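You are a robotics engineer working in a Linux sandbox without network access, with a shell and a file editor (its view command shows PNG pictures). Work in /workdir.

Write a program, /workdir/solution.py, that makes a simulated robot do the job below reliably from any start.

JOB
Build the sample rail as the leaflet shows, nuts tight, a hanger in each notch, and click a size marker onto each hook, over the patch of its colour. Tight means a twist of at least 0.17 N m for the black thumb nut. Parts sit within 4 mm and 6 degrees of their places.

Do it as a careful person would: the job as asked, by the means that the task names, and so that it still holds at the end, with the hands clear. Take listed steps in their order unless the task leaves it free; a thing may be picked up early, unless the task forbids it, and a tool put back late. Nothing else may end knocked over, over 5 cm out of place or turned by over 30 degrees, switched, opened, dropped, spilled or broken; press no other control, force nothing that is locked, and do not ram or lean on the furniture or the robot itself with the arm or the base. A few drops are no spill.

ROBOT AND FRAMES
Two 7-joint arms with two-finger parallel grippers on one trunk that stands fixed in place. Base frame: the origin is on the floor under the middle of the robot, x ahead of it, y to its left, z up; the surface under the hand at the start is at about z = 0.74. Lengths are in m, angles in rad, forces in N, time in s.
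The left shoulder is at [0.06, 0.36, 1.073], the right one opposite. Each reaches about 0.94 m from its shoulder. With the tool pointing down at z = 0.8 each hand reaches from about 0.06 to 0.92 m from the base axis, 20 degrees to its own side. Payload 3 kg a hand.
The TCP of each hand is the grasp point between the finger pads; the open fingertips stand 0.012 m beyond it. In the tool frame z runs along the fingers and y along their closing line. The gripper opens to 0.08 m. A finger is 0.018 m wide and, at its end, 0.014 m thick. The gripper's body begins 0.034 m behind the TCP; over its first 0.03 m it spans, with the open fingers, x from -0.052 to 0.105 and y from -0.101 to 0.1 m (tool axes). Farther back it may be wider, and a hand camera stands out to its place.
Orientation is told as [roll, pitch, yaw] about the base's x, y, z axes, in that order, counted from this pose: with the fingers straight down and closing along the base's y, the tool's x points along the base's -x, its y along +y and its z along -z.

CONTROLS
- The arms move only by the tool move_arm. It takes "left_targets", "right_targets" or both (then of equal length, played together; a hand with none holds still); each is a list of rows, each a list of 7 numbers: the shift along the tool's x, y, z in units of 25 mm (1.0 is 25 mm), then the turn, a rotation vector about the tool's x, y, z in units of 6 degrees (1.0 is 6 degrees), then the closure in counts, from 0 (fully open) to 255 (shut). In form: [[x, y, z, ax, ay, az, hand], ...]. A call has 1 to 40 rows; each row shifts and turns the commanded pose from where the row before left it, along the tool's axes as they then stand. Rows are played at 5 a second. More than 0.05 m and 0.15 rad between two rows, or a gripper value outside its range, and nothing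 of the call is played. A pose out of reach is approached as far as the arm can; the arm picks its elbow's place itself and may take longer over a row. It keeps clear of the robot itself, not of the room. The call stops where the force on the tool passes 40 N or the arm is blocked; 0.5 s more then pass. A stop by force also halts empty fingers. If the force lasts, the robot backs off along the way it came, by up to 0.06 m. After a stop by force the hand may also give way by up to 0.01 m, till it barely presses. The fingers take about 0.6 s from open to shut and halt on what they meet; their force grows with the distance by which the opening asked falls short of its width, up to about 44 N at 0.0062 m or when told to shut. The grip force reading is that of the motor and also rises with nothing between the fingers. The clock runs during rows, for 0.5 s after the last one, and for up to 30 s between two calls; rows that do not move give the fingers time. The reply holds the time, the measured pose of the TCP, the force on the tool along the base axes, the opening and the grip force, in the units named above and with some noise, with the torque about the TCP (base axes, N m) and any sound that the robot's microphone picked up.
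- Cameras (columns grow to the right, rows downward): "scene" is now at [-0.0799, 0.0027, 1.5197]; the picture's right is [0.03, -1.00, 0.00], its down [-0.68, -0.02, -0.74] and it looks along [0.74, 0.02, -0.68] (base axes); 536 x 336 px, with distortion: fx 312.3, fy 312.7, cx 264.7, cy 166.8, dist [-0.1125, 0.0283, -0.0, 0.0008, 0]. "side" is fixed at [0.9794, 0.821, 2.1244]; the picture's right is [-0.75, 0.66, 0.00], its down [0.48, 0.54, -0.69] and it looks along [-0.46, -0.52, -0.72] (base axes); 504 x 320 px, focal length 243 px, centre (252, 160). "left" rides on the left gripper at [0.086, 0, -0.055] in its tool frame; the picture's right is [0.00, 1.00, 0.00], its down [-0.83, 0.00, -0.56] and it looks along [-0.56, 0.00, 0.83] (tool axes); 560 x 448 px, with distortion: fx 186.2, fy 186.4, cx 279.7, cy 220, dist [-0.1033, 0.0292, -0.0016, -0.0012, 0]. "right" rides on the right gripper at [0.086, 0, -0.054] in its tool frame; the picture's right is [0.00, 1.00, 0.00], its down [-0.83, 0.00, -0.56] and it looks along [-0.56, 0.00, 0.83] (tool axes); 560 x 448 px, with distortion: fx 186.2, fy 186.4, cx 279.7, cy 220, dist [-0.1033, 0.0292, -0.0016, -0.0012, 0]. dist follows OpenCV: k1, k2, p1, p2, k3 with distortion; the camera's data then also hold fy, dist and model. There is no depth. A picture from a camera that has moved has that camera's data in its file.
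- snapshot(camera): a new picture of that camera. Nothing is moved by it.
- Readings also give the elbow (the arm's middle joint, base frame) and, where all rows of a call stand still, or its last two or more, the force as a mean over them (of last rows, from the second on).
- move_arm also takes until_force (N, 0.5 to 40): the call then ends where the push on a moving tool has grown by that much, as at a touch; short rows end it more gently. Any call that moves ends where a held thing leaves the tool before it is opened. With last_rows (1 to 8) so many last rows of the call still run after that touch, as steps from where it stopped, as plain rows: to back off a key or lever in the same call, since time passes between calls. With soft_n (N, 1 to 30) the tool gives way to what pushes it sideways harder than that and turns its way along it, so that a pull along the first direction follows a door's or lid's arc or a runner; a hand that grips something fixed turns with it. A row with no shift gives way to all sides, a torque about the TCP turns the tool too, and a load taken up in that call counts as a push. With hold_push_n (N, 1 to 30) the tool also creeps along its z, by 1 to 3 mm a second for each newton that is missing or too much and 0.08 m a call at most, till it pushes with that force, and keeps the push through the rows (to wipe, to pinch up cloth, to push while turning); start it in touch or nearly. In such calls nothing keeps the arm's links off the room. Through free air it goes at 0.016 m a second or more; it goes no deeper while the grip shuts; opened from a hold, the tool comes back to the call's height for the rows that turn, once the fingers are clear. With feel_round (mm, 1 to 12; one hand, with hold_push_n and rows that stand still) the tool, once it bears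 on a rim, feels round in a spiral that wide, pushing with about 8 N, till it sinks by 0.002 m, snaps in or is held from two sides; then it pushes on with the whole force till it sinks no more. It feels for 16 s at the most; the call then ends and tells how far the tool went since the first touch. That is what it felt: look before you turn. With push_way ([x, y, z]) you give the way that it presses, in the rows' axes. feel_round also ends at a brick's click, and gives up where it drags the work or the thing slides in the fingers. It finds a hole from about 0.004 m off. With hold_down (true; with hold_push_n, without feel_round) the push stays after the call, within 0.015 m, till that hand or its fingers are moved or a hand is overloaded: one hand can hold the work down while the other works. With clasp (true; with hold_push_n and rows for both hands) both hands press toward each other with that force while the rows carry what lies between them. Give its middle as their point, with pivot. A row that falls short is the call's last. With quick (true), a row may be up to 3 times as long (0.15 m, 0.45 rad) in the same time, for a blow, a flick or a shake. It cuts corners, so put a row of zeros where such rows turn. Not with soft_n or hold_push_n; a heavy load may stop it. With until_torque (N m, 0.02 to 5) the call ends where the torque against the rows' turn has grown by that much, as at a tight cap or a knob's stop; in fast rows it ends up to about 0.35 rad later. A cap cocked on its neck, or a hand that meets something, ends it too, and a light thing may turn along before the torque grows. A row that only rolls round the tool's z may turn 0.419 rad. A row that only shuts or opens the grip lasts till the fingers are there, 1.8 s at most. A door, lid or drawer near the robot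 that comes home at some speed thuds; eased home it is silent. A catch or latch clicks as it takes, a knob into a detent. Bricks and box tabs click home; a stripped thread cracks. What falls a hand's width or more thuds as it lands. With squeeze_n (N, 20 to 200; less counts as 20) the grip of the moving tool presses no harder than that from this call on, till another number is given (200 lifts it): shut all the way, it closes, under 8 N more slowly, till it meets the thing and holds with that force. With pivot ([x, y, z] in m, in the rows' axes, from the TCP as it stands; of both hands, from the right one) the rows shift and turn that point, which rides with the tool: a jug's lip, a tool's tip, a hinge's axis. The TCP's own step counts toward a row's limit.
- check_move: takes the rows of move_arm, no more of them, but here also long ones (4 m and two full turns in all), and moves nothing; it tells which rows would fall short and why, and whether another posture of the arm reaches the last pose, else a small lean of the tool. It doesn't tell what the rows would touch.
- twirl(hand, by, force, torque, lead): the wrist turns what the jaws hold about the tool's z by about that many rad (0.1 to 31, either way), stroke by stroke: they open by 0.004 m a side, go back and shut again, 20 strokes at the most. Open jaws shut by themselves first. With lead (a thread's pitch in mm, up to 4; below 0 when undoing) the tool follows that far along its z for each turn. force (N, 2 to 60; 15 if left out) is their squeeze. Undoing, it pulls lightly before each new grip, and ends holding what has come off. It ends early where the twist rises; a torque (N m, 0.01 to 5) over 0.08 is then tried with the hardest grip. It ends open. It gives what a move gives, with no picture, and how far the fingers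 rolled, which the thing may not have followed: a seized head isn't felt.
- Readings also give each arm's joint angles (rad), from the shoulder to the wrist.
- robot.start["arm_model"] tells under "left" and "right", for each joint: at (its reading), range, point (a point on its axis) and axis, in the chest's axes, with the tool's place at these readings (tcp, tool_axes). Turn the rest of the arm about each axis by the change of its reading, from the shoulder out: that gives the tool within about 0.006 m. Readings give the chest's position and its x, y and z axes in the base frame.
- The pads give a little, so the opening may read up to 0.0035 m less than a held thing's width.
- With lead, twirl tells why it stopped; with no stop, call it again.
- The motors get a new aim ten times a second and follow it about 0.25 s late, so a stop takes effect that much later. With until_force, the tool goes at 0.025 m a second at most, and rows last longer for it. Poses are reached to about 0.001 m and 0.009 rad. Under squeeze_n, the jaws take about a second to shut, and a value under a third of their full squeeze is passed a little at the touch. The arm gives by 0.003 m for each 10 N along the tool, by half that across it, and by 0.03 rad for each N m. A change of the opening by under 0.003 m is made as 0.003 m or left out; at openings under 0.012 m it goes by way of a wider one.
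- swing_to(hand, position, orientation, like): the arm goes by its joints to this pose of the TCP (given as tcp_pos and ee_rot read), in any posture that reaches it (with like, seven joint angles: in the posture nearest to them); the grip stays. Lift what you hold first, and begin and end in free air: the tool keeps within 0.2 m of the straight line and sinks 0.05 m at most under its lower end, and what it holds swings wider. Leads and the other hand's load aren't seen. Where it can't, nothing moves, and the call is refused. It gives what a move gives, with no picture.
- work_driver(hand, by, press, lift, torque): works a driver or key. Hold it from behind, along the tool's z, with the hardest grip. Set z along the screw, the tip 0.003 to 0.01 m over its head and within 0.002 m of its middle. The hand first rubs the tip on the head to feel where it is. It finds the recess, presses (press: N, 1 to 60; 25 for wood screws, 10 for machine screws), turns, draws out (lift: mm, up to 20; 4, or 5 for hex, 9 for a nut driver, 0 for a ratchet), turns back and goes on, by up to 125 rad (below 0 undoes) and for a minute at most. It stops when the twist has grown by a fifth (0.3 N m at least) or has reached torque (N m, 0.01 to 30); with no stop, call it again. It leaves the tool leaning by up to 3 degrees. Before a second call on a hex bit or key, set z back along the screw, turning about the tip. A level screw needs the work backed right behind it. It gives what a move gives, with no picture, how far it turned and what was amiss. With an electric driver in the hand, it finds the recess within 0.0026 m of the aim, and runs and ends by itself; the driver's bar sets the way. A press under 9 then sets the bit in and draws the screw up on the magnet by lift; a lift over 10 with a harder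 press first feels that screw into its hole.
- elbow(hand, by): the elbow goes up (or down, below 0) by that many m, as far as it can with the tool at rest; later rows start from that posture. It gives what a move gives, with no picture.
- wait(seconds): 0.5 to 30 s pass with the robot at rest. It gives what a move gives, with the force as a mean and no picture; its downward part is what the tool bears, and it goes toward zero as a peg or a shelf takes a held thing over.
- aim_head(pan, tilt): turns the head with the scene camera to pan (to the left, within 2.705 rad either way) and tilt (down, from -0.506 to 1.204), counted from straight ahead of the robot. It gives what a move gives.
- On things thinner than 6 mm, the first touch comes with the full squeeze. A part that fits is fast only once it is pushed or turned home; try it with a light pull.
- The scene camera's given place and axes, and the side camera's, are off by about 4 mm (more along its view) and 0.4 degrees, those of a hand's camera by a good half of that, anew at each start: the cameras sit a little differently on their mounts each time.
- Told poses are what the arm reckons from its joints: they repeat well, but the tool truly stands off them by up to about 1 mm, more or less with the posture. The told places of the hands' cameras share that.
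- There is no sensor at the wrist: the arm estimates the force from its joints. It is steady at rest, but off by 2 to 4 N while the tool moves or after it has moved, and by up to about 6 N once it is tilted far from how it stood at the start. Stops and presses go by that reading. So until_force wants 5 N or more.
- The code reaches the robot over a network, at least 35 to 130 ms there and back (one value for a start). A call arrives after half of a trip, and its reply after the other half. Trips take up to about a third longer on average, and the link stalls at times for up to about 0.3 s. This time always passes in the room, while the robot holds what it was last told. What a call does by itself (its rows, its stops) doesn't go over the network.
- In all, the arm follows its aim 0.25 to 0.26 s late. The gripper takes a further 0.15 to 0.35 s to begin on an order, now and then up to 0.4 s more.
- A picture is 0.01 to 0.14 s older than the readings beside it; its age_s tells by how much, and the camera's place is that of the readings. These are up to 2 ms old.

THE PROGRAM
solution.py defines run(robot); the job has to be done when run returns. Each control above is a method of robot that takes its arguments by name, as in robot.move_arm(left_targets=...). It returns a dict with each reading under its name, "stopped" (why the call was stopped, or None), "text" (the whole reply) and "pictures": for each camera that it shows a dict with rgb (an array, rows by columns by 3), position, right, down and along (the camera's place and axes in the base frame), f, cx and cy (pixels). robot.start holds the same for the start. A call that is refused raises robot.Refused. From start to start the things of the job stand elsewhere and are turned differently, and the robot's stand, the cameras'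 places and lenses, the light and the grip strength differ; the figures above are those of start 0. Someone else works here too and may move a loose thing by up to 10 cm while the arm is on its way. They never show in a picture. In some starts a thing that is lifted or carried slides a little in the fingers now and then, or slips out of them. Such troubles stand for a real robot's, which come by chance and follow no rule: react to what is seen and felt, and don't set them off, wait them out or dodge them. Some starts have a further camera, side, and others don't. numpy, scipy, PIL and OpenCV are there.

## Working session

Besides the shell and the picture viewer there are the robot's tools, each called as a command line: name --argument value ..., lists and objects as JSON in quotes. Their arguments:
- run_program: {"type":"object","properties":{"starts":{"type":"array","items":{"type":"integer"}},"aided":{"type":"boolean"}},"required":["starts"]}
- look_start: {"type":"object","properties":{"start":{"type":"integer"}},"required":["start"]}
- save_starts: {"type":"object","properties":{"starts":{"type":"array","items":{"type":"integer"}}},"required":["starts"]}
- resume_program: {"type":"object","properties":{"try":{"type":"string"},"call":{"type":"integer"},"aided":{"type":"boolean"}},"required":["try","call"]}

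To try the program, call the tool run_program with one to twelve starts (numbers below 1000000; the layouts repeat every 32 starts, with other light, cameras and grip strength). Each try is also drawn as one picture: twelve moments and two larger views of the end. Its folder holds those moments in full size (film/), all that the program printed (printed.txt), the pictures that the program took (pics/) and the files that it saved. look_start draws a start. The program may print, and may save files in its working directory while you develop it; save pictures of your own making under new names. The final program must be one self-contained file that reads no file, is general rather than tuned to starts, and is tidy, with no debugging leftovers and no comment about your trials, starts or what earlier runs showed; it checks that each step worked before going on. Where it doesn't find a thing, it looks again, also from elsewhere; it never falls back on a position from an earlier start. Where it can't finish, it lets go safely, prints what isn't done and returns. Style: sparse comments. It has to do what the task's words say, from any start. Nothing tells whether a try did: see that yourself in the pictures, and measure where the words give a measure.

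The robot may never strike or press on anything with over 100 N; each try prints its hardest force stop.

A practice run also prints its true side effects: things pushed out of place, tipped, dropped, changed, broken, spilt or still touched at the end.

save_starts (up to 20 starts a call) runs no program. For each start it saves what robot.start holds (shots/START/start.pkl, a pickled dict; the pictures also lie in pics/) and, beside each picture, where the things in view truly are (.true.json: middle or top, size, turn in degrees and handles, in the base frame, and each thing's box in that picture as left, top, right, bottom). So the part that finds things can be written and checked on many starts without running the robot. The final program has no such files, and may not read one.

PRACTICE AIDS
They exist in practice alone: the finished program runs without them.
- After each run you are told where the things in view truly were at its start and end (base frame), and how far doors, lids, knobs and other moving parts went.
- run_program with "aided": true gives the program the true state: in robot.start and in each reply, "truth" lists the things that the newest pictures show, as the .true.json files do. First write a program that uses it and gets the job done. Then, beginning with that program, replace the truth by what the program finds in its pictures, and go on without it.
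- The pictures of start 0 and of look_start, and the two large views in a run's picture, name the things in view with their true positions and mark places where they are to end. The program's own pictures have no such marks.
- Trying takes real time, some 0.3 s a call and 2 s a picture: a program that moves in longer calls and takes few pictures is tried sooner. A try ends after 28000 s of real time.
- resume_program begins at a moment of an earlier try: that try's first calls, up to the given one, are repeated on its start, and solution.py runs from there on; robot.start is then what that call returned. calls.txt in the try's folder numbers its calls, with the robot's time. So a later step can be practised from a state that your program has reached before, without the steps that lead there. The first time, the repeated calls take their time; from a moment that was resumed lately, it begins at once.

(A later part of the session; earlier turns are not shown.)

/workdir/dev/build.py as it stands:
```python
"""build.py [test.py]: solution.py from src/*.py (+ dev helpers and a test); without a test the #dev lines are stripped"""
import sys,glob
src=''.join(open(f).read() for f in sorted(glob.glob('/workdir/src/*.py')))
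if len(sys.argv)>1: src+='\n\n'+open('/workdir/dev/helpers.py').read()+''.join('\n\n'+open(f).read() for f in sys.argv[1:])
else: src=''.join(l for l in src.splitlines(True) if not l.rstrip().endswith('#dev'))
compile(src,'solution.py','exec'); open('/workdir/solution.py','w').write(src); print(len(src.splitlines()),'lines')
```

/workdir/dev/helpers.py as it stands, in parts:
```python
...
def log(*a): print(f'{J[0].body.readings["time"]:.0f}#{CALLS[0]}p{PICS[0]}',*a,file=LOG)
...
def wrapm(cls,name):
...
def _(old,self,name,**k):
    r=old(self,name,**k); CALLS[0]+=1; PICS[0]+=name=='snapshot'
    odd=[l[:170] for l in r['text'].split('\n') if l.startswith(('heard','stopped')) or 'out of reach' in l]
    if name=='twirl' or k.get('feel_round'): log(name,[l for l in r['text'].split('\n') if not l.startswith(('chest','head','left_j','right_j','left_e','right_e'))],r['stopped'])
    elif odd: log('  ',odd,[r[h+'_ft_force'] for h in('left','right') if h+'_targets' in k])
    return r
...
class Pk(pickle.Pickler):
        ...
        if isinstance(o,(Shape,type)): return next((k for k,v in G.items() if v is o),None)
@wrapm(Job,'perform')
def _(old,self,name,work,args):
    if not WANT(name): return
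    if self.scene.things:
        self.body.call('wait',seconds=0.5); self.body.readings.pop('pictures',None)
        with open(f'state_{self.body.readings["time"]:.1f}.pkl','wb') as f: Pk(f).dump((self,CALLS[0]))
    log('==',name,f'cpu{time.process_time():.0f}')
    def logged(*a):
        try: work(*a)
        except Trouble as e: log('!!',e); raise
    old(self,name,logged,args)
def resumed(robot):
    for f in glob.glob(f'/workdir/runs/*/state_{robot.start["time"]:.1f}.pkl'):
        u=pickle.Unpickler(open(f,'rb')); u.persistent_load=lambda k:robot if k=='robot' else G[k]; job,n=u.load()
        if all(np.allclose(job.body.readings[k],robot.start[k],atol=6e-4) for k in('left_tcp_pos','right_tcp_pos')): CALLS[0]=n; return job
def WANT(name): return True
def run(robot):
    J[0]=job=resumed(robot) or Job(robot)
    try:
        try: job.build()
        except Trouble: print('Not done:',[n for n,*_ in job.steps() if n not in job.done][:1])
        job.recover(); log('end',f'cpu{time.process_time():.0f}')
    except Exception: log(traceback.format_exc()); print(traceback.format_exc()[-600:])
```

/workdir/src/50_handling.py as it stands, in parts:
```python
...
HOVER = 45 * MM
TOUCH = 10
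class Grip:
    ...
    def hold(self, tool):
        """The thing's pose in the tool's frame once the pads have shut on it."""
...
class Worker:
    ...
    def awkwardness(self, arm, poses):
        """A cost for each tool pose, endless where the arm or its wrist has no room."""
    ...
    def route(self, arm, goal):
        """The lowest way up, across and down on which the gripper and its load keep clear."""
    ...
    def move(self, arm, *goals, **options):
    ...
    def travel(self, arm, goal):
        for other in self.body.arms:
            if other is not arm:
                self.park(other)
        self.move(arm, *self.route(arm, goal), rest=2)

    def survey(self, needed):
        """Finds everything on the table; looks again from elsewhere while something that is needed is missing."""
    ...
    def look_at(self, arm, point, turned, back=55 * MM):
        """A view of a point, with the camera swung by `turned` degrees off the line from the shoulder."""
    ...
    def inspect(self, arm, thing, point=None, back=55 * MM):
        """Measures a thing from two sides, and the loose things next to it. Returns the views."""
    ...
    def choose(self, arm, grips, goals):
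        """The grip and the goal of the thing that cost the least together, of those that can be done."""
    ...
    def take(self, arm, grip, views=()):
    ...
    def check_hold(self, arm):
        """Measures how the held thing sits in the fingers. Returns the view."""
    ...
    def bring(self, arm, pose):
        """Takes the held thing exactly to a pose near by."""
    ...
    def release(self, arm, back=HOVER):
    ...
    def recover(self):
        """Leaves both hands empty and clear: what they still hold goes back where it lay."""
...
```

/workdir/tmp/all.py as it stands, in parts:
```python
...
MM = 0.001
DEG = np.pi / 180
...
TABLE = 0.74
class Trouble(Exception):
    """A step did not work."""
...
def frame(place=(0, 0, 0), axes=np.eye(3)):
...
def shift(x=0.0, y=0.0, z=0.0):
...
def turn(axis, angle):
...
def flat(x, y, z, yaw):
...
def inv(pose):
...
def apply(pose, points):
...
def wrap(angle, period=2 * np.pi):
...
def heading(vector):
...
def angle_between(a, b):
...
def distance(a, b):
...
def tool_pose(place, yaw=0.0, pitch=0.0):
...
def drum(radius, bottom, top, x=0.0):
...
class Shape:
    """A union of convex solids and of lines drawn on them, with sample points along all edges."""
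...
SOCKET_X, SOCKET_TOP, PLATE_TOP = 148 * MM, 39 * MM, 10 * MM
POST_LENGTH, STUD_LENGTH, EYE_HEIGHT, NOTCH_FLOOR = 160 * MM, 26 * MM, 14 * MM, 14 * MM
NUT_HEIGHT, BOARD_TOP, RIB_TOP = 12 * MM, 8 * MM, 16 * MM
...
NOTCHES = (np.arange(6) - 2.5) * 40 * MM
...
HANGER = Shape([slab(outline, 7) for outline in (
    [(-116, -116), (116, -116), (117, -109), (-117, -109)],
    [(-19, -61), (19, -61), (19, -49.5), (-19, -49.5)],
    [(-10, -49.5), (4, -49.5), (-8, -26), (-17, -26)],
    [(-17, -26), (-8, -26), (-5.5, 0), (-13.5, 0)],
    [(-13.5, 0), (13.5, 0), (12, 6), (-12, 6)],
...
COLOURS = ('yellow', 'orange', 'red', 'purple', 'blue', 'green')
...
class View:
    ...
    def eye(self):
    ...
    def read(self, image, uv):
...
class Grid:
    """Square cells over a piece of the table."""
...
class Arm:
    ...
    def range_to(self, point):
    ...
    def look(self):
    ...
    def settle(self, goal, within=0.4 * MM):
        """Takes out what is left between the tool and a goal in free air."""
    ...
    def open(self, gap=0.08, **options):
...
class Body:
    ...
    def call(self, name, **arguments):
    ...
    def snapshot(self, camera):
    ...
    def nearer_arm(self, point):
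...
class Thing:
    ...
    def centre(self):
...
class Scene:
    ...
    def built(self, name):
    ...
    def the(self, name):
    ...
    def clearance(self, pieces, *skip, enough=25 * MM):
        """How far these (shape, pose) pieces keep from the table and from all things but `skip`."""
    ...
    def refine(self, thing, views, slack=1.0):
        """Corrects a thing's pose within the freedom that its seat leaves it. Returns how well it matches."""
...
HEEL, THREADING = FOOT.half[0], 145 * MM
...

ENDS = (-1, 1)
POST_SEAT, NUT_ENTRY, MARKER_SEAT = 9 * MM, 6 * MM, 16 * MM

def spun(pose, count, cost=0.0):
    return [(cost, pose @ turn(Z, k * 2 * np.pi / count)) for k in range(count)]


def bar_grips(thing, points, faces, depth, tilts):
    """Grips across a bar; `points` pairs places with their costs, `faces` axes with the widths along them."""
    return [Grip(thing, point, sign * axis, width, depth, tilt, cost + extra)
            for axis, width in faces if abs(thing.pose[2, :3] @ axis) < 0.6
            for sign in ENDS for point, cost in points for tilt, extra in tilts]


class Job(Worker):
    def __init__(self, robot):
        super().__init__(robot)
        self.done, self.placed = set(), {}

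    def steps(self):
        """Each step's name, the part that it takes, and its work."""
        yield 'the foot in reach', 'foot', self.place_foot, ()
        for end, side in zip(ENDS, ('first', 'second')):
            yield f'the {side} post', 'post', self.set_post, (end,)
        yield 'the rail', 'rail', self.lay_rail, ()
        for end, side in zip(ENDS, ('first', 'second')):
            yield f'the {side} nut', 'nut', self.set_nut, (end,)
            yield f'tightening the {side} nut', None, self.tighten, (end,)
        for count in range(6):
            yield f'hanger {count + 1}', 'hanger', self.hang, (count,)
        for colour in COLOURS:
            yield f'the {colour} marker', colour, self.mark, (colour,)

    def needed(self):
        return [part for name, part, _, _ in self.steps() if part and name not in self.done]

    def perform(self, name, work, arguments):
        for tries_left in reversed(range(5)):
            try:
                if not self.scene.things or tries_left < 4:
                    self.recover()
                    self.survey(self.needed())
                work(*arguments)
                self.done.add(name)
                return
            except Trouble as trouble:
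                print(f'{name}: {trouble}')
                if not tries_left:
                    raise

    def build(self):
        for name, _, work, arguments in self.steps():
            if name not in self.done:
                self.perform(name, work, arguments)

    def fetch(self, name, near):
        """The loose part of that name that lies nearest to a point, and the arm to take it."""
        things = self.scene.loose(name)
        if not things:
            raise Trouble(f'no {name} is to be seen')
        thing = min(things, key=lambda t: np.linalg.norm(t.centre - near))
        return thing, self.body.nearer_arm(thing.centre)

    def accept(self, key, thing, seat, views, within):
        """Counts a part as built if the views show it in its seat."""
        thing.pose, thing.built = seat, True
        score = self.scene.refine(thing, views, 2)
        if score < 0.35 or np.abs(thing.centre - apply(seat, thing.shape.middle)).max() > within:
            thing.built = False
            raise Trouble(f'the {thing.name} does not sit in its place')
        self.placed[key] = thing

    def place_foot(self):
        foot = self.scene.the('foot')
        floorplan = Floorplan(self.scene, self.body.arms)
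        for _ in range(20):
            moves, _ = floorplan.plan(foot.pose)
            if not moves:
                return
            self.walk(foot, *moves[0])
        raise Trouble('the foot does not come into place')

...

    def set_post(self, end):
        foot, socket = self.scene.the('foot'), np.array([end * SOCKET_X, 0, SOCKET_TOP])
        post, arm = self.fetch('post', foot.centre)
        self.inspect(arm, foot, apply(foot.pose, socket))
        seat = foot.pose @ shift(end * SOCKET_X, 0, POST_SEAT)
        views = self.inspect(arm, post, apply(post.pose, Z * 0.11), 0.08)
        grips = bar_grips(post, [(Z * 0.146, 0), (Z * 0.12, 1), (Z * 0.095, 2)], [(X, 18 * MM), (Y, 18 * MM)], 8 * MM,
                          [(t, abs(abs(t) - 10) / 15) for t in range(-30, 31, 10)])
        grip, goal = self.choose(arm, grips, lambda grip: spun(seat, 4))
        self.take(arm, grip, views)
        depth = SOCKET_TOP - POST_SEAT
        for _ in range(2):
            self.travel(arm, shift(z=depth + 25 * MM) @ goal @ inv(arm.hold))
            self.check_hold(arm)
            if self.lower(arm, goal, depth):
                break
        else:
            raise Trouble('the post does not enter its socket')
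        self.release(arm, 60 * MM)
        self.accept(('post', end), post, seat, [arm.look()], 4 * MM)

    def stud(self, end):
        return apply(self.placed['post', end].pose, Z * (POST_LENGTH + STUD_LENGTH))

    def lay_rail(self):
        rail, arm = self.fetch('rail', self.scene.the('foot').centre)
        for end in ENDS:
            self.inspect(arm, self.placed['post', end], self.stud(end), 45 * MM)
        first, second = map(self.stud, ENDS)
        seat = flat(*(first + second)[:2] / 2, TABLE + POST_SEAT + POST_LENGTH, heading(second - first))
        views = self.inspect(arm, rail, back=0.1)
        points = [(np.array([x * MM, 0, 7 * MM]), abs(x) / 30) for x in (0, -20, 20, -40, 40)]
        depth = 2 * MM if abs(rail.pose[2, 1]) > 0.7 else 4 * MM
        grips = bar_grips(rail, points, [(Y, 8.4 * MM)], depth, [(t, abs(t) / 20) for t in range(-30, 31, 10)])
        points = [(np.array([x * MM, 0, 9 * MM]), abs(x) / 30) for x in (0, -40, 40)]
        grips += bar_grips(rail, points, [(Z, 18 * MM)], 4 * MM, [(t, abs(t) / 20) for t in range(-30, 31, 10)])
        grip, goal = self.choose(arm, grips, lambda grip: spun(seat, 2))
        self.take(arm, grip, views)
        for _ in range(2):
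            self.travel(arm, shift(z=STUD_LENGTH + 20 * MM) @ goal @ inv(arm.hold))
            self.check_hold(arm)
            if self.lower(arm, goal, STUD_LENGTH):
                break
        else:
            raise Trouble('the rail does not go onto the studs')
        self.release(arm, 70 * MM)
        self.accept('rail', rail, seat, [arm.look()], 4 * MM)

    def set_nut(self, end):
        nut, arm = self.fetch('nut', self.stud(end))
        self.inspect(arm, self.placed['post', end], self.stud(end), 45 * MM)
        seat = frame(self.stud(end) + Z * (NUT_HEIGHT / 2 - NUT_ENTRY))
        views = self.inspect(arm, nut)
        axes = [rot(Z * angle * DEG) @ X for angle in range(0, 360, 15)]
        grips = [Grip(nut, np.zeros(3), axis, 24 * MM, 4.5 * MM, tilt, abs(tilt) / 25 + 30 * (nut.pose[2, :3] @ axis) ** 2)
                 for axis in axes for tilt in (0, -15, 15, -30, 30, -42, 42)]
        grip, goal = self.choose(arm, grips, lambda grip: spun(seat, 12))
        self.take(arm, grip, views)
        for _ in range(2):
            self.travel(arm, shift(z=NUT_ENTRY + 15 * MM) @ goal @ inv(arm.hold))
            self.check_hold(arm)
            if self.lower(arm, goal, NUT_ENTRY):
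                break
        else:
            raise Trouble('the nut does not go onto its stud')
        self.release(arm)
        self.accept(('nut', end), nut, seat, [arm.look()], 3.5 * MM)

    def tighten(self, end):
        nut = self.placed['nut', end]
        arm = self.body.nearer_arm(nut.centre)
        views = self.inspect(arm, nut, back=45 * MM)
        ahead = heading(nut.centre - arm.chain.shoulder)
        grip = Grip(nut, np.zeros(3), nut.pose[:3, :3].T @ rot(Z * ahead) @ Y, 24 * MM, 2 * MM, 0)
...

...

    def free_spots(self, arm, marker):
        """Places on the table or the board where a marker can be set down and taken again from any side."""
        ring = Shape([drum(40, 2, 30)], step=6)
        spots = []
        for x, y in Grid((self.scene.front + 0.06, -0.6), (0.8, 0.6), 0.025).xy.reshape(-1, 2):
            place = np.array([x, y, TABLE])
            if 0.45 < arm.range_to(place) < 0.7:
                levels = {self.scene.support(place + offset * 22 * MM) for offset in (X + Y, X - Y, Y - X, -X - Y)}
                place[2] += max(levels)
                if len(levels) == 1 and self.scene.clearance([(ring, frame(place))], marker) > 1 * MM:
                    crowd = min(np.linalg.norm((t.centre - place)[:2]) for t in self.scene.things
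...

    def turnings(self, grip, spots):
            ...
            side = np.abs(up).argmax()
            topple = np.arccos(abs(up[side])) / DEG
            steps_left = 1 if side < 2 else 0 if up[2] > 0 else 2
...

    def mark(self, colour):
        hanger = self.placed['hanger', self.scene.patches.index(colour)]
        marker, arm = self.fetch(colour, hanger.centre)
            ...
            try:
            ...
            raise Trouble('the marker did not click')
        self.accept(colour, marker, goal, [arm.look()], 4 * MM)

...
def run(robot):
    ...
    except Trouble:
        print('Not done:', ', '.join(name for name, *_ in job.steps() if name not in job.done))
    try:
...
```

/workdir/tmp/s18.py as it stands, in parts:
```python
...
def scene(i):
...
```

```bash
cd /workdir && python - <<'EOF'
def sub(f,a,b):
    s=open(f).read(); assert s.count(a)==1,(f,a,s.count(a)); open(f,'w').write(s.replace(a,b))
f='src/50_handling.py'
sub(f,"""        self.move(arm, *self.route(arm, goal), rest=2)
""","""        self.move(arm, *self.route(arm, goal), rest=2)
        arm.aim = arm.pose
""")
f='src/70_job.py'
s=open(f).read()
a=s.index("ENDS = (-1, 1)"); b=s.index("def spun(")
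s=s[:a]+'''SOCKETS = {1: -SOCKET_X, 2: SOCKET_X}
POST_SEAT, NUT_ENTRY, MARKER_SEAT = 9 * MM, 6 * MM, 16 * MM
RAIL_HEIGHT = TABLE + POST_SEAT + POST_LENGTH
TWIST = 0.25


'''+s[b:]
s=s.replace("for sign in ENDS for point","for sign in (-1, 1) for point")
a=s.index("class Job(Worker):"); b=s.index("    def fetch(")
s=s[:a]+'''class Job(Worker):
    """The steps of the leaflet. `done` holds the part of each finished step."""

    def __init__(self, robot):
        super().__init__(robot)
        self.done = {}
        self.works = {'foot': self.place_foot, 'post': self.set_post, 'rail': self.lay_rail, 'nut': self.set_nut,
                      'tight nut': self.tighten, 'hanger': self.hang, 'marker': self.mark}

    def to_do(self):
        notches = range(6)
        if ('rail',) in self.done:
            notches = sorted(notches, key=lambda k: self.notch(k)[1, 3])
        steps = [('foot',), *(('post', n) for n in SOCKETS), ('rail',), *((kind, n) for n in SOCKETS for kind in ('nut', 'tight nut')),
                 *(('hanger', k) for k in notches), *(('marker', colour) for colour in COLOURS)]
        return [step for step in steps if step not in self.done]

    def perform(self, step):
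        for tries_left in reversed(range(5)):
            try:
                if not self.scene.things or tries_left < 4:
                    self.recover()
                    self.survey([s[1] if s[0] == 'marker' else s[0] for s in self.to_do() if s[0] != 'tight nut'])
                self.done[step] = self.works[step[0]](*step[1:])
                return
            except Trouble as trouble:
                print(*step, '-', trouble)
                if not tries_left:
                    raise

    def build(self):
        while self.to_do():
            self.perform(self.to_do()[0])

'''+s[b:]
a=s.index("    def accept("); b=s.index("    def place_foot(")
s=s[:a]+'''    def accept(self, arm, thing, seat, within=4 * MM):
        """Counts a part as built if it is seen in its seat, at a glance or from two sides."""
        thing.built, place = True, apply(seat, thing.shape.middle)
        for sides in ((), (35, -35)):
            thing.pose = seat
            views = [self.look_at(arm, seat[:3, 3] if thing.shape is HANGER else place, turned) for turned in sides] or [arm.look()]
            if self.scene.refine(thing, views, 2) > 0.33 and np.abs(thing.centre - place).max() < within:
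                return thing
        thing.built = False
        raise Trouble(f'the {thing.name} does not sit in its place')

'''+s[b:]
s=s.replace("""            if not moves:
                return
""","""            if not moves:
                return foot
""")
s=s.replace("""    def set_post(self, end):
        foot, socket = self.scene.the('foot'), np.array([end * SOCKET_X, 0, SOCKET_TOP])""","""    def set_post(self, number):
        foot, socket = self.scene.the('foot'), np.array([SOCKETS[number], 0, SOCKET_TOP])""")
s=s.replace("seat = foot.pose @ shift(end * SOCKET_X, 0, POST_SEAT)","seat = foot.pose @ shift(SOCKETS[number], 0, POST_SEAT)")
s=s.replace("self.accept(('post', end), post, seat, [arm.look()], 4 * MM)","return self.accept(arm, post, seat)")
s=s.replace("""    def stud(self, end):
        return apply(self.placed['post', end].pose,""","""    def stud(self, number):
        return apply(self.done['post', number].pose,""")
s=s.replace("""        for end in ENDS:
            self.inspect(arm, self.placed['post', end], self.stud(end), 45 * MM)
        first, second = map(self.stud, ENDS)
        seat = flat(*(first + second)[:2] / 2, TABLE + POST_SEAT + POST_LENGTH, heading(second - first))""","""        for number in SOCKETS:
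            self.inspect(arm, self.done['post', number], self.stud(number), 45 * MM)
        first, second = map(self.stud, SOCKETS)
        seat = flat(*(first + second)[:2] / 2, RAIL_HEIGHT, heading(second - first))""")
s=s.replace("self.accept('rail', rail, seat, [arm.look()], 4 * MM)","return self.accept(arm, rail, seat)")
s=s.replace("""    def set_nut(self, end):
        nut, arm = self.fetch('nut', self.stud(end))
        self.inspect(arm, self.placed['post', end], self.stud(end), 45 * MM)
        seat = frame(self.stud(end) + Z * (NUT_HEIGHT / 2 - NUT_ENTRY))""","""    def set_nut(self, number):
        nut, arm = self.fetch('nut', self.stud(number))
        self.inspect(arm, self.done['post', number], self.stud(number), 45 * MM)
        seat = flat(*self.stud(number)[:2], RAIL_HEIGHT + STUD_LENGTH + NUT_HEIGHT / 2 - NUT_ENTRY, 0)""")
s=s.replace("self.accept(('nut', end), nut, seat, [arm.look()], 3.5 * MM)","return self.accept(arm, nut, seat)")
a=s.index("    def tighten("); b=s.index("    def free_spots(")
s=s[:a]+'''    def tighten(self, number):
        nut = self.done['nut', number]
        arm = self.body.nearer_arm(nut.centre)
        self.inspect(arm, nut, back=45 * MM)
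        seat = flat(*nut.centre[:2], RAIL_HEIGHT + EYE_HEIGHT + NUT_HEIGHT / 2, 0)
        height = np.clip(nut.centre[2] - seat[2, 3], 0, NUT_ENTRY) + 9 * MM
        tool = tool_pose(seat[:3, 3] + Z * height, heading(nut.centre - arm.chain.shoulder))
        arm.open(0.036)
        self.travel(arm, shift(z=30 * MM) @ tool)
        self.move(arm, tool, step=5 * MM, until_force=TOUCH)
        arm.settle(tool)
        for _ in range(6):
            stopped = self.body.call('twirl', hand=arm.side, by=31, force=15, torque=TWIST, lead=1.0)['stopped']
            arm.aim = arm.pose
            if stopped:
                break
        self.move(arm, shift(z=HOVER) @ arm.aim, step=20 * MM)
        if 'rose to the torque' not in str(stopped):
            raise Trouble(f'the nut is not tight: {stopped}')
        self.scene.refine(nut, [arm.look()], 2)
        if nut.centre[2] > seat[2, 3] + 2.5 * MM:
            raise Trouble('the nut is not down on the rail')
        return nut

    def notch(self, number):
        """A hanger's pose in a notch; its hook opens away from the patches."""
        return self.done['rail',].pose @ shift(NOTCHES[number], 0, NOTCH_FLOOR) @ turn(Z, 90 * DEG)

    def hang(self, number):
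        """Threads a hanger under the rail at a free notch that the arm reaches, and slides it along to its own."""
        rail = self.done['rail',]
        hanger, arm = self.fetch('hanger', rail.centre)
        if not self.scene.built('hanger'):
            self.inspect(arm, rail, back=0.08)
        entries = [self.notch(step[1]) @ shift(-THREADING, 0, THREADED) for step in self.to_do() if step[0] == 'hanger']
        entry = next((e for e in entries if arm.range_to(e[:3, 3]) < 0.76), entries[-1])
        grips = bar_grips(hanger, [(np.zeros(3), 0)], [(Y, 7 * MM)], 2 * MM, [(t, abs(t) / 15) for t in range(-20, 21, 10)])
        grips = [g for g in grips if self.awkwardness(arm, [entry @ inv(g.hold(g.pose))])[0] < np.inf]
        grip, _ = self.choose(arm, grips, lambda grip: [(0, shift(z=7.5 * MM) @ self.notch(number))])
        self.take(arm, grip)
        self.travel(arm, entry @ inv(arm.hold))
        way_in = [entry, entry @ shift(THREADING - 45 * MM), self.notch(number) @ shift(-45 * MM, 0, THREADED)]
        self.move(arm, *(pose @ inv(arm.hold) for pose in way_in), step=25 * MM, rest=2)
        self.scene.refine(rail, [self.check_hold(arm)])
        seat = self.notch(number)
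        self.bring(arm, seat @ shift(-25 * MM, 0, THREADED))
        way = [seat @ shift(x * MM, 0, z) @ inv(arm.hold) for x, z in ((-6, THREADED), (0, 15 * MM), (0, 8 * MM))]
        if arm.move(*way, step=4 * MM, until_force=8):
            if distance(arm.pose, way[-1]) > 7 * MM:
                arm.move(way[0], *(pose @ inv(arm.hold) for pose in way_in[::-1]), step=15 * MM)
                raise Trouble('the hanger does not go into its notch')
            arm.move(shift(z=1 * MM) @ arm.pose)
        self.release(arm)
        return self.accept(arm, hanger, seat, 6 * MM)

'''+s[b:]
s=s.replace("""        ring = Shape([drum(40, 2, 30)], step=6)
        spots = []
        for x, y in Grid((self.scene.front + 0.06, -0.6), (0.8, 0.6), 0.025).xy.reshape(-1, 2):
            place = np.array([x, y, TABLE])
            if 0.45 < arm.range_to(place) < 0.7:""","""        room, spots = Shape([drum(30, 2, 30)], step=6), []
        low, high = self.scene.the('board').centre[1] - 0.1, self.scene.the('rack').centre[1]
        for x, y in Grid((self.scene.front + 0.06, low), (0.85, high), 0.02).xy.reshape(-1, 2):
            place = np.array([x, y, TABLE])
            if 0.45 < arm.range_to(place) < 0.76:""")
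s=s.replace("self.scene.clearance([(ring, frame(place))], marker)","self.scene.clearance([(room, frame(place))], marker)")
s=s.replace("topple = np.arccos(abs(up[side])) / DEG","topple = angle_between(np.abs(up), np.eye(3)[side]) / DEG")
s=s.replace("hanger = self.placed['hanger', self.scene.patches.index(colour)]","hanger = self.done['hanger', self.scene.patches.index(colour)]")
s=s.replace("self.accept(colour, marker, goal, [arm.look()], 4 * MM)","return self.accept(arm, marker, goal)")
s=s.replace("""print('Not done:', ', '.join(name for name, *_ in job.steps() if name not in job.done))""","""print('Not done:', ', '.join(' '.join(map(str, step)) for step in job.to_do()))""")
s=s.replace("TWIST = 0.25\n","THREADED, TWIST = 24 * MM, 0.25\n")
open(f,'w').write(s)

f='dev/helpers.py'
s=open(f).read()
a=s.index("@wrapm(Job,'perform')"); b=s.index("def resumed(")
s=s[:a]+'''@wrapm(Job,'perform')
def _(old,self,step):
    if not WANT(step): self.done[step]=None; return
    if self.scene.things:
        self.body.call('wait',seconds=0.5); self.body.readings.pop('pictures',None)
        works,self.works=self.works,None
        with open(f'state_{self.body.readings["time"]:.1f}.pkl','wb') as f: Pk(f).dump((self,CALLS[0]))
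        self.works=works
    log('==',*step,f'cpu{time.process_time():.0f}')
    old(self,step)
def print(*a,_p=print):
    if len(a)>2 and a[-2]=='-': log('!!',*a); TROUBLES.append(' '.join(map(str,a))[:70])
    else: _p(*a)
TROUBLES=[]
def judge(job):
    T={}
    def gather():
        for q in job.body.readings.get('truth',[]): T[q['name'],*np.round(np.array(q['centre'])/0.004).tolist()]=q
    job.body.snapshot('scene'); gather()
    for a in job.body.arms: a.look(); gather()
    T=list(T.values())
    if not T: return
    pickle.dump(T,open('end_truth.pkl','wb'))
    get=lambda n:[q for q in T if n in q['name']]
    r=(get('notched') or get('foot'))[0]; f=get('foot')[0]
    yaw=f['yaw']*DEG; back=inv(flat(*f['centre'][:2],0,yaw)); loc=lambda q:apply(back,q['centre'])*1e3
    bad=[]; worst=dict(pos=0,ang=0)
    def chk(name,cands,want,ang,zt=4):
        if not cands: bad.append(name+' unseen'); return
        q=min(cands,key=lambda q:np.linalg.norm(loc(q)-want)); e=loc(q)-want
        a=abs(wrap(q['yaw']-f['yaw']-ang[0],ang[1])) if ang else 0; t=min(q['tilt'],180-q['tilt']) if 'nut' in name else q['tilt']
        log('  judge',name,e.round(1),round(a),t)
        if np.linalg.norm(e)>4 or abs(e[2])>zt or a>5 or t>5: bad.append(f'{name}{e.round(0).tolist()}a{a:.0f}t{t}')
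        else: worst['pos']=max(worst['pos'],round(np.linalg.norm(e),1)); worst['ang']=max(worst['ang'],round(a),t)
    for x in(-148,148): chk('post',get('post'),(x,0,842),(0,90)); chk('nut',get('nut'),(x,0,929),None,0.9)
    chk('rail',get('notched'),(0,0,918),(0,180))
    for k,c in enumerate(COLOURS):
        chk(f'hanger{k}',get('small'),(NOTCHES[k]*1e3,0,872),(90,360)); chk(c,get(c),(NOTCHES[k]*1e3,0,940),(90,180))
    print('JUDGE',bad[:4] or 'OK',worst,TROUBLES[:6])
'''+s[b:]
s=s.replace("CALLS[0]=n; return job","CALLS[0]=n; d=job.__dict__.copy(); job.__init__.__func__; fresh=Job.__new__(Job); job.works={k:getattr(job,v) for k,v in WORKS.items()}; return job")
s=s.replace("CALLS[0]=n; d=job.__dict__.copy(); job.__init__.__func__; fresh=Job.__new__(Job); job.works={k:getattr(job,v) for k,v in WORKS.items()}; return job","CALLS[0]=n; return job")
s=s.replace("""        works,self.works=self.works,None
""","").replace("""        self.works=works
""","")
s=s.replace("print('Not done:',[n for n,*_ in job.steps() if n not in job.done][:1])","print('Not done:',job.to_do()[:1])")
s=s.replace("job.recover(); log('end',f'cpu{time.process_time():.0f}')","job.recover(); log('end',f'cpu{time.process_time():.0f}'); judge(job)")
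s=s.replace("def WANT(name)","def WANT(step)")
s=s.replace("""    if name=='twirl' or k.get('feel_round'):""","""    if name=='twirl': log('  twirl',r['fingers rolled'],r['strokes'],r['stopped'],odd,np.round(r[k['hand']+'_tcp_pos'],4))
    elif k.get('feel_round'):""")
open(f,'w').write(s)
f='src/70_job.py'
sub(f,"""        self.works = {'foot': self.place_foot, 'post': self.set_post, 'rail': self.lay_rail, 'nut': self.set_nut,
                      'tight nut': self.tighten, 'hanger': self.hang, 'marker': self.mark}
""","")
sub(f,"""    def perform(self, step):
""","""    def perform(self, step):
        work = {'foot': self.place_foot, 'post': self.set_post, 'rail': self.lay_rail, 'nut': self.set_nut,
                'tight nut': self.tighten, 'hanger': self.hang, 'marker': self.mark}[step[0]]
""")
sub(f,"self.works[step[0]](*step[1:])","work(*step[1:])")
EOF
cat tests/all.py; python dev/build.py tests/all.py; python -m pyflakes solution.py 2>/dev/null | head; grep -n "ENDS\|placed" src/*.py; python - <<'EOF'
import json,glob
for i in range(32):
    f=glob.glob(f'/workdir/shots/{i}/pics/*scene*.true.json')
    if i==0: print(open(f[0]).read()[:600])
EOF
```

```text
1739 lines
{"time_s": 0.0, "things": [{"name": "rail foot", "centre": [0.762, 0.08, 0.759], "size": [0.344, 0.12, 0.039], "yaw": 147.0, "tilt": 0, "foot_top_z": [0.74, 0.779], "box": [210, 136, 291, 202]}, {"name": "rail post", "centre": [0.713, -0.25, 0.765], "size": [0.018, 0.018, 0.186], "yaw": -90.0, "tilt": 90, "foot_top_z": [0.756, 0.774], "box": [341, 155, 354, 194]}, {"name": "rail post", "centre": [0.713, -0.298, 0.765], "size": [0.018, 0.018, 0.186], "yaw": -90.0, "tilt": 90, "foot_top_z": [0.756, 0.774], "box": [354, 156, 368, 195]}, {"name": "notched rail", "centre": [0.731, -0.137, 0.749], "
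```

run_program --starts '[96,97,98,99,100,101,102,103,104,105,106,108]' --aided true

```text
start 96: the program crashed; ended at 0 s after 0 calls; force stops 0; side effects: none; picture: runs/017_start96/film.png
truly, at the start (base frame, m): rail foot middle [0.762, 0.08, 0.759], turned 147.0 degrees; rail post middle [0.713, -0.25, 0.765], turned -90.0 degrees; rail post middle [0.713, -0.298, 0.765], turned -90.0 degrees; notched rail middle [0.731, -0.137, 0.749], turned -1.0 degrees; small hanger middle [0.734, 0.453, 0.812], turned 1.0 degrees; small hanger middle [0.734, 0.417, 0.812], turned 1.0 degrees; small hanger middle [0.735, 0.381, 0.812], turned 1.0 degrees; small hanger middle [0.736, 0.345, 0.812], turned 1.0 degrees; small hanger middle [0.737, 0.309, 0.812], turned 1.0 degrees; small hanger middle [0.738, 0.273, 0.812], turned 1.0 degrees; black thumb nut middle [0.832, -0.273, 0.754], turned -174.0 degrees; black thumb nut middle [0.85, -0.321, 0.754], turned -88.0 degrees; yellow size marker middle [0.897, -0.314, 0.756], turned 62.0 degrees; orange size marker middle [0.62, -0.355, 0.758], turned 0.0 degrees; red size marker middle [0.808, -0.382, 0.756], turned -32.0 degrees; purple size marker middle [0.68, -0.369, 0.756], turned -45.0 degrees
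truly, at the end (base frame, m): rail foot middle [0.762, 0.08, 0.759], turned 147.0 degrees; rail post middle [0.713, -0.25, 0.765], turned -90.0 degrees; rail post middle [0.713, -0.298, 0.765], turned -90.0 degrees; notched rail middle [0.731, -0.137, 0.749], turned -1.0 degrees; small hanger middle [0.734, 0.453, 0.812], turned 1.0 degrees; small hanger middle [0.734, 0.417, 0.812], turned 1.0 degrees; small hanger middle [0.735, 0.381, 0.812], turned 1.0 degrees; small hanger middle [0.736, 0.345, 0.812], turned 1.0 degrees; small hanger middle [0.737, 0.309, 0.812], turned 1.0 degrees; small hanger middle [0.738, 0.273, 0.812], turned 1.0 degrees; black thumb nut middle [0.832, -0.273, 0.754], turned -174.0 degrees; black thumb nut middle [0.85, -0.321, 0.754], turned -88.0 degrees; yellow size marker middle [0.897, -0.314, 0.756], turned 62.0 degrees; orange size marker middle [0.62, -0.355, 0.758], turned 0.0 degrees; red size marker middle [0.808, -0.382, 0.756], turned -32.0 degrees; purple size marker middle [0.68, -0.369, 0.756], turned -45.0 degrees
Traceback (most recent call last):
  File "solution.py", line 1733, in run
    try: job.build()
         ~~~~~~~~~^^
  File "solution.py", line 1340, in build
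    self.perform(self.to_do()[0])
    ~~~~~~~~~~~~^^^^^^^^^^^^^^^^^
  File "solution.py", line 1643, in <lambda>
    old=getattr(cls,name); setattr(cls,name,lambda self,*a,**k:f(old,self,*a,**k))
                                                               ~^^^^^^^^^^^^^^^^^
  File "solution.py", line 1694, in _
    log('==',*step,f'cpu{time.process_time():.0f}')
    ~~~^^^^^^^^^^^^^^^^^^^^^^^^^^^^^^^^^^^^^^^^^^^^
  File "solution.py", line 1629, in log
    def log(*a): print(f'{J[0].body.readings["time"]:.0f}#{CALLS[0]}p{PICS[0]}',*a,file=LOG)
                 ~~~~~^^^^^^^^^^^^^^^^^^^^^^^^^^^^^^^^^^^^^^^^^^^^^^^^^^^^^^^^^^^^^^^^^^^^^^
TypeError: print() got an unexpected keyword argument 'file'

During handling of the above exception, another exception occurred:

Traceback (most recent call last):
  File "solution.py", line 1736, in run
    except Exception: log(traceback.format_exc()); print(traceback.format_exc()[-600:])
                      ~~~^^^^^^^^^^^^^^^^^^^^^^^^
  File "solution.py", line 1629, in log
    def log(*a): print(f'{J[0].body.readings["time"]:.0f}#{CALLS[0]}p{PICS[0]}',*a,file=LOG)
                 ~~~~~^^^^^^^^^^^^^^^^^^^^^^^^^^^^^^^^^^^^^^^^^^^^^^^^^^^^^^^^^^^^^^^^^^^^^^
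TypeError: print() got an unexpected keyword argument 'file'

start 97: the program crashed; ended at 0 s after 0 calls; force stops 0; side effects: none; picture: runs/017_start97/film.png
truly, at the start (base frame, m): rail foot middle [0.753, -0.047, 0.759], turned -15.0 degrees; rail post middle [0.709, -0.244, 0.765], turned -90.0 degrees; rail post middle [0.709, -0.292, 0.765], turned -90.0 degrees; notched rail middle [0.751, -0.196, 0.765], turned 0.0 degrees; small hanger middle [0.813, 0.435, 0.812], turned -14.0 degrees; small hanger middle [0.804, 0.4, 0.812], turned -14.0 degrees; small hanger middle [0.796, 0.365, 0.812], turned -14.0 degrees; small hanger middle [0.787, 0.33, 0.812], turned -14.0 degrees; small hanger middle [0.778, 0.295, 0.812], turned -14.0 degrees; small hanger middle [0.77, 0.261, 0.812], turned -14.0 degrees; black thumb nut middle [0.876, -0.369, 0.754], turned -130.0 degrees; black thumb nut middle [0.861, -0.296, 0.754], turned -180.0 degrees; yellow size marker middle [0.778, -0.349, 0.758], turned 0.0 degrees; orange size marker middle [0.587, -0.288, 0.756], turned -139.0 degrees; red size marker middle [0.832, -0.349, 0.758], turned 0.0 degrees; purple size marker middle [0.67, -0.349, 0.758], turned 0.0 degrees
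truly, at the end (base frame, m): rail foot middle [0.753, -0.047, 0.759], turned -15.0 degrees; rail post middle [0.709, -0.244, 0.765], turned -90.0 degrees; rail post middle [0.709, -0.292, 0.765], turned -90.0 degrees; notched rail middle [0.751, -0.196, 0.765], turned 0.0 degrees; small hanger middle [0.813, 0.435, 0.812], turned -14.0 degrees; small hanger middle [0.804, 0.4, 0.812], turned -14.0 degrees; small hanger middle [0.796, 0.365, 0.812], turned -14.0 degrees; small hanger middle [0.787, 0.33, 0.812], turned -14.0 degrees; small hanger middle [0.778, 0.295, 0.812], turned -14.0 degrees; small hanger middle [0.77, 0.261, 0.812], turned -14.0 degrees; black thumb nut middle [0.876, -0.369, 0.754], turned -130.0 degrees; black thumb nut middle [0.861, -0.296, 0.754], turned -180.0 degrees; yellow size marker middle [0.778, -0.349, 0.758], turned 0.0 degrees; orange size marker middle [0.587, -0.288, 0.756], turned -139.0 degrees; red size marker middle [0.832, -0.349, 0.758], turned 0.0 degrees; purple size marker middle [0.67, -0.349, 0.758], turned 0.0 degrees
Traceback (most recent call last):
  File "solution.py", line 1733, in run
    try: job.build()
         ~~~~~~~~~^^
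  File "solution.py", line 1340, in build
    self.perform(self.to_do()[0])
    ~~~~~~~~~~~~^^^^^^^^^^^^^^^^^
  File "solution.py", line 1643, in <lambda>
    old=getattr(cls,name); setattr(cls,name,lambda self,*a,**k:f(old,self,*a,**k))
                                                               ~^^^^^^^^^^^^^^^^^
  File "solution.py", line 1694, in _
    log('==',*step,f'cpu{time.process_time():.0f}')
    ~~~^^^^^^^^^^^^^^^^^^^^^^^^^^^^^^^^^^^^^^^^^^^^
  File "solution.py", line 1629, in log
    def log(*a): print(f'{J[0].body.readings["time"]:.0f}#{CALLS[0]}p{PICS[0]}',*a,file=LOG)
                 ~~~~~^^^^^^^^^^^^^^^^^^^^^^^^^^^^^^^^^^^^^^^^^^^^^^^^^^^^^^^^^^^^^^^^^^^^^^
TypeError: print() got an unexpected keyword argument 'file'

During handling of the above exception, another exception occurred:

Traceback (most recent call last):
  File "solution.py", line 1736, in run
    except Exception: log(traceback.format_exc()); print(traceback.format_exc()[-600:])
                      ~~~^^^^^^^^^^^^^^^^^^^^^^^^
  File "solution.py", line 1629, in log
    def log(*a): print(f'{J[0].body.readings["time"]:.0f}#{CALLS[0]}p{PICS[0]}',*a,file=LOG)
                 ~~~~~^^^^^^^^^^^^^^^^^^^^^^^^^^^^^^^^^^^^^^^^^^^^^^^^^^^^^^^^^^^^^^^^^^^^^^
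TypeError: print() got an unexpected keyword argument 'file'

start 98: the program crashed; ended at 0 s after 0 calls; force stops 0; side effects: none; picture: runs/017_start98/film.png
truly, at the start (base frame, m): rail foot middle [0.72, 0.043, 0.759], turned -88.0 degrees; rail post middle [0.752, -0.251, 0.765], turned -92.0 degrees; rail post middle [0.75, -0.299, 0.765], turned -92.0 degrees; notched rail middle [0.795, -0.204, 0.765], turned -2.0 degrees; small hanger middle [0.829, 0.453, 0.812], turned -10.0 degrees; small hanger middle [0.823, 0.417, 0.812], turned -10.0 degrees; small hanger middle [0.816, 0.382, 0.812], turned -10.0 degrees; small hanger middle [0.81, 0.346, 0.812], turned -10.0 degrees; small hanger middle [0.803, 0.311, 0.812], turned -10.0 degrees; small hanger middle [0.797, 0.276, 0.812], turned -10.0 degrees; black thumb nut middle [0.904, -0.253, 0.754], turned 178.0 degrees; black thumb nut middle [0.807, -0.385, 0.754], turned -18.0 degrees; yellow size marker middle [0.8, -0.339, 0.756], turned -90.0 degrees; orange size marker middle [0.631, -0.304, 0.756], turned 37.0 degrees; red size marker middle [0.871, -0.359, 0.758], turned -2.0 degrees; purple size marker middle [0.768, -0.41, 0.75], turned -162.0 degrees
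truly, at the end (base frame, m): rail foot middle [0.72, 0.043, 0.759], turned -88.0 degrees; rail post middle [0.752, -0.251, 0.765], turned -92.0 degrees; rail post middle [0.75, -0.299, 0.765], turned -92.0 degrees; notched rail middle [0.795, -0.204, 0.765], turned -2.0 degrees; small hanger middle [0.829, 0.453, 0.812], turned -10.0 degrees; small hanger middle [0.823, 0.417, 0.812], turned -10.0 degrees; small hanger middle [0.816, 0.382, 0.812], turned -10.0 degrees; small hanger middle [0.81, 0.346, 0.812], turned -10.0 degrees; small hanger middle [0.803, 0.311, 0.812], turned -10.0 degrees; small hanger middle [0.797, 0.276, 0.812], turned -10.0 degrees; black thumb nut middle [0.904, -0.253, 0.754], turned 178.0 degrees; black thumb nut middle [0.807, -0.385, 0.754], turned -18.0 degrees; yellow size marker middle [0.8, -0.339, 0.756], turned -90.0 degrees; orange size marker middle [0.631, -0.304, 0.756], turned 37.0 degrees; red size marker middle [0.871, -0.359, 0.758], turned -2.0 degrees; purple size marker middle [0.768, -0.41, 0.75], turned -162.0 degrees
Traceback (most recent call last):
  File "solution.py", line 1733, in run
    try: job.build()
         ~~~~~~~~~^^
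  File "solution.py", line 1340, in build
    self.perform(self.to_do()[0])
    ~~~~~~~~~~~~^^^^^^^^^^^^^^^^^
  File "solution.py", line 1643, in <lambda>
    old=getattr(cls,name); setattr(cls,name,lambda self,*a,**k:f(old,self,*a,**k))
                                                               ~^^^^^^^^^^^^^^^^^
  File "solution.py", line 1694, in _
    log('==',*step,f'cpu{time.process_time():.0f}')
    ~~~^^^^^^^^^^^^^^^^^^^^^^^^^^^^^^^^^^^^^^^^^^^^
  File "solution.py", line 1629, in log
    def log(*a): print(f'{J[0].body.readings["time"]:.0f}#{CALLS[0]}p{PICS[0]}',*a,file=LOG)
                 ~~~~~^^^^^^^^^^^^^^^^^^^^^^^^^^^^^^^^^^^^^^^^^^^^^^^^^^^^^^^^^^^^^^^^^^^^^^
TypeError: print() got an unexpected keyword argument 'file'

During handling of the above exception, another exception occurred:

Traceback (most recent call last):
  File "solution.py", line 1736, in run
    except Exception: log(traceback.format_exc()); print(traceback.format_exc()[-600:])
                      ~~~^^^^^^^^^^^^^^^^^^^^^^^^
  File "solution.py", line 1629, in log
    def log(*a): print(f'{J[0].body.readings["time"]:.0f}#{CALLS[0]}p{PICS[0]}',*a,file=LOG)
                 ~~~~~^^^^^^^^^^^^^^^^^^^^^^^^^^^^^^^^^^^^^^^^^^^^^^^^^^^^^^^^^^^^^^^^^^^^^^
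TypeError: print() got an unexpected keyword argument 'file'

start 99: the program crashed; ended at 0 s after 0 calls; force stops 0; side effects: none; picture: runs/017_start99/film.png
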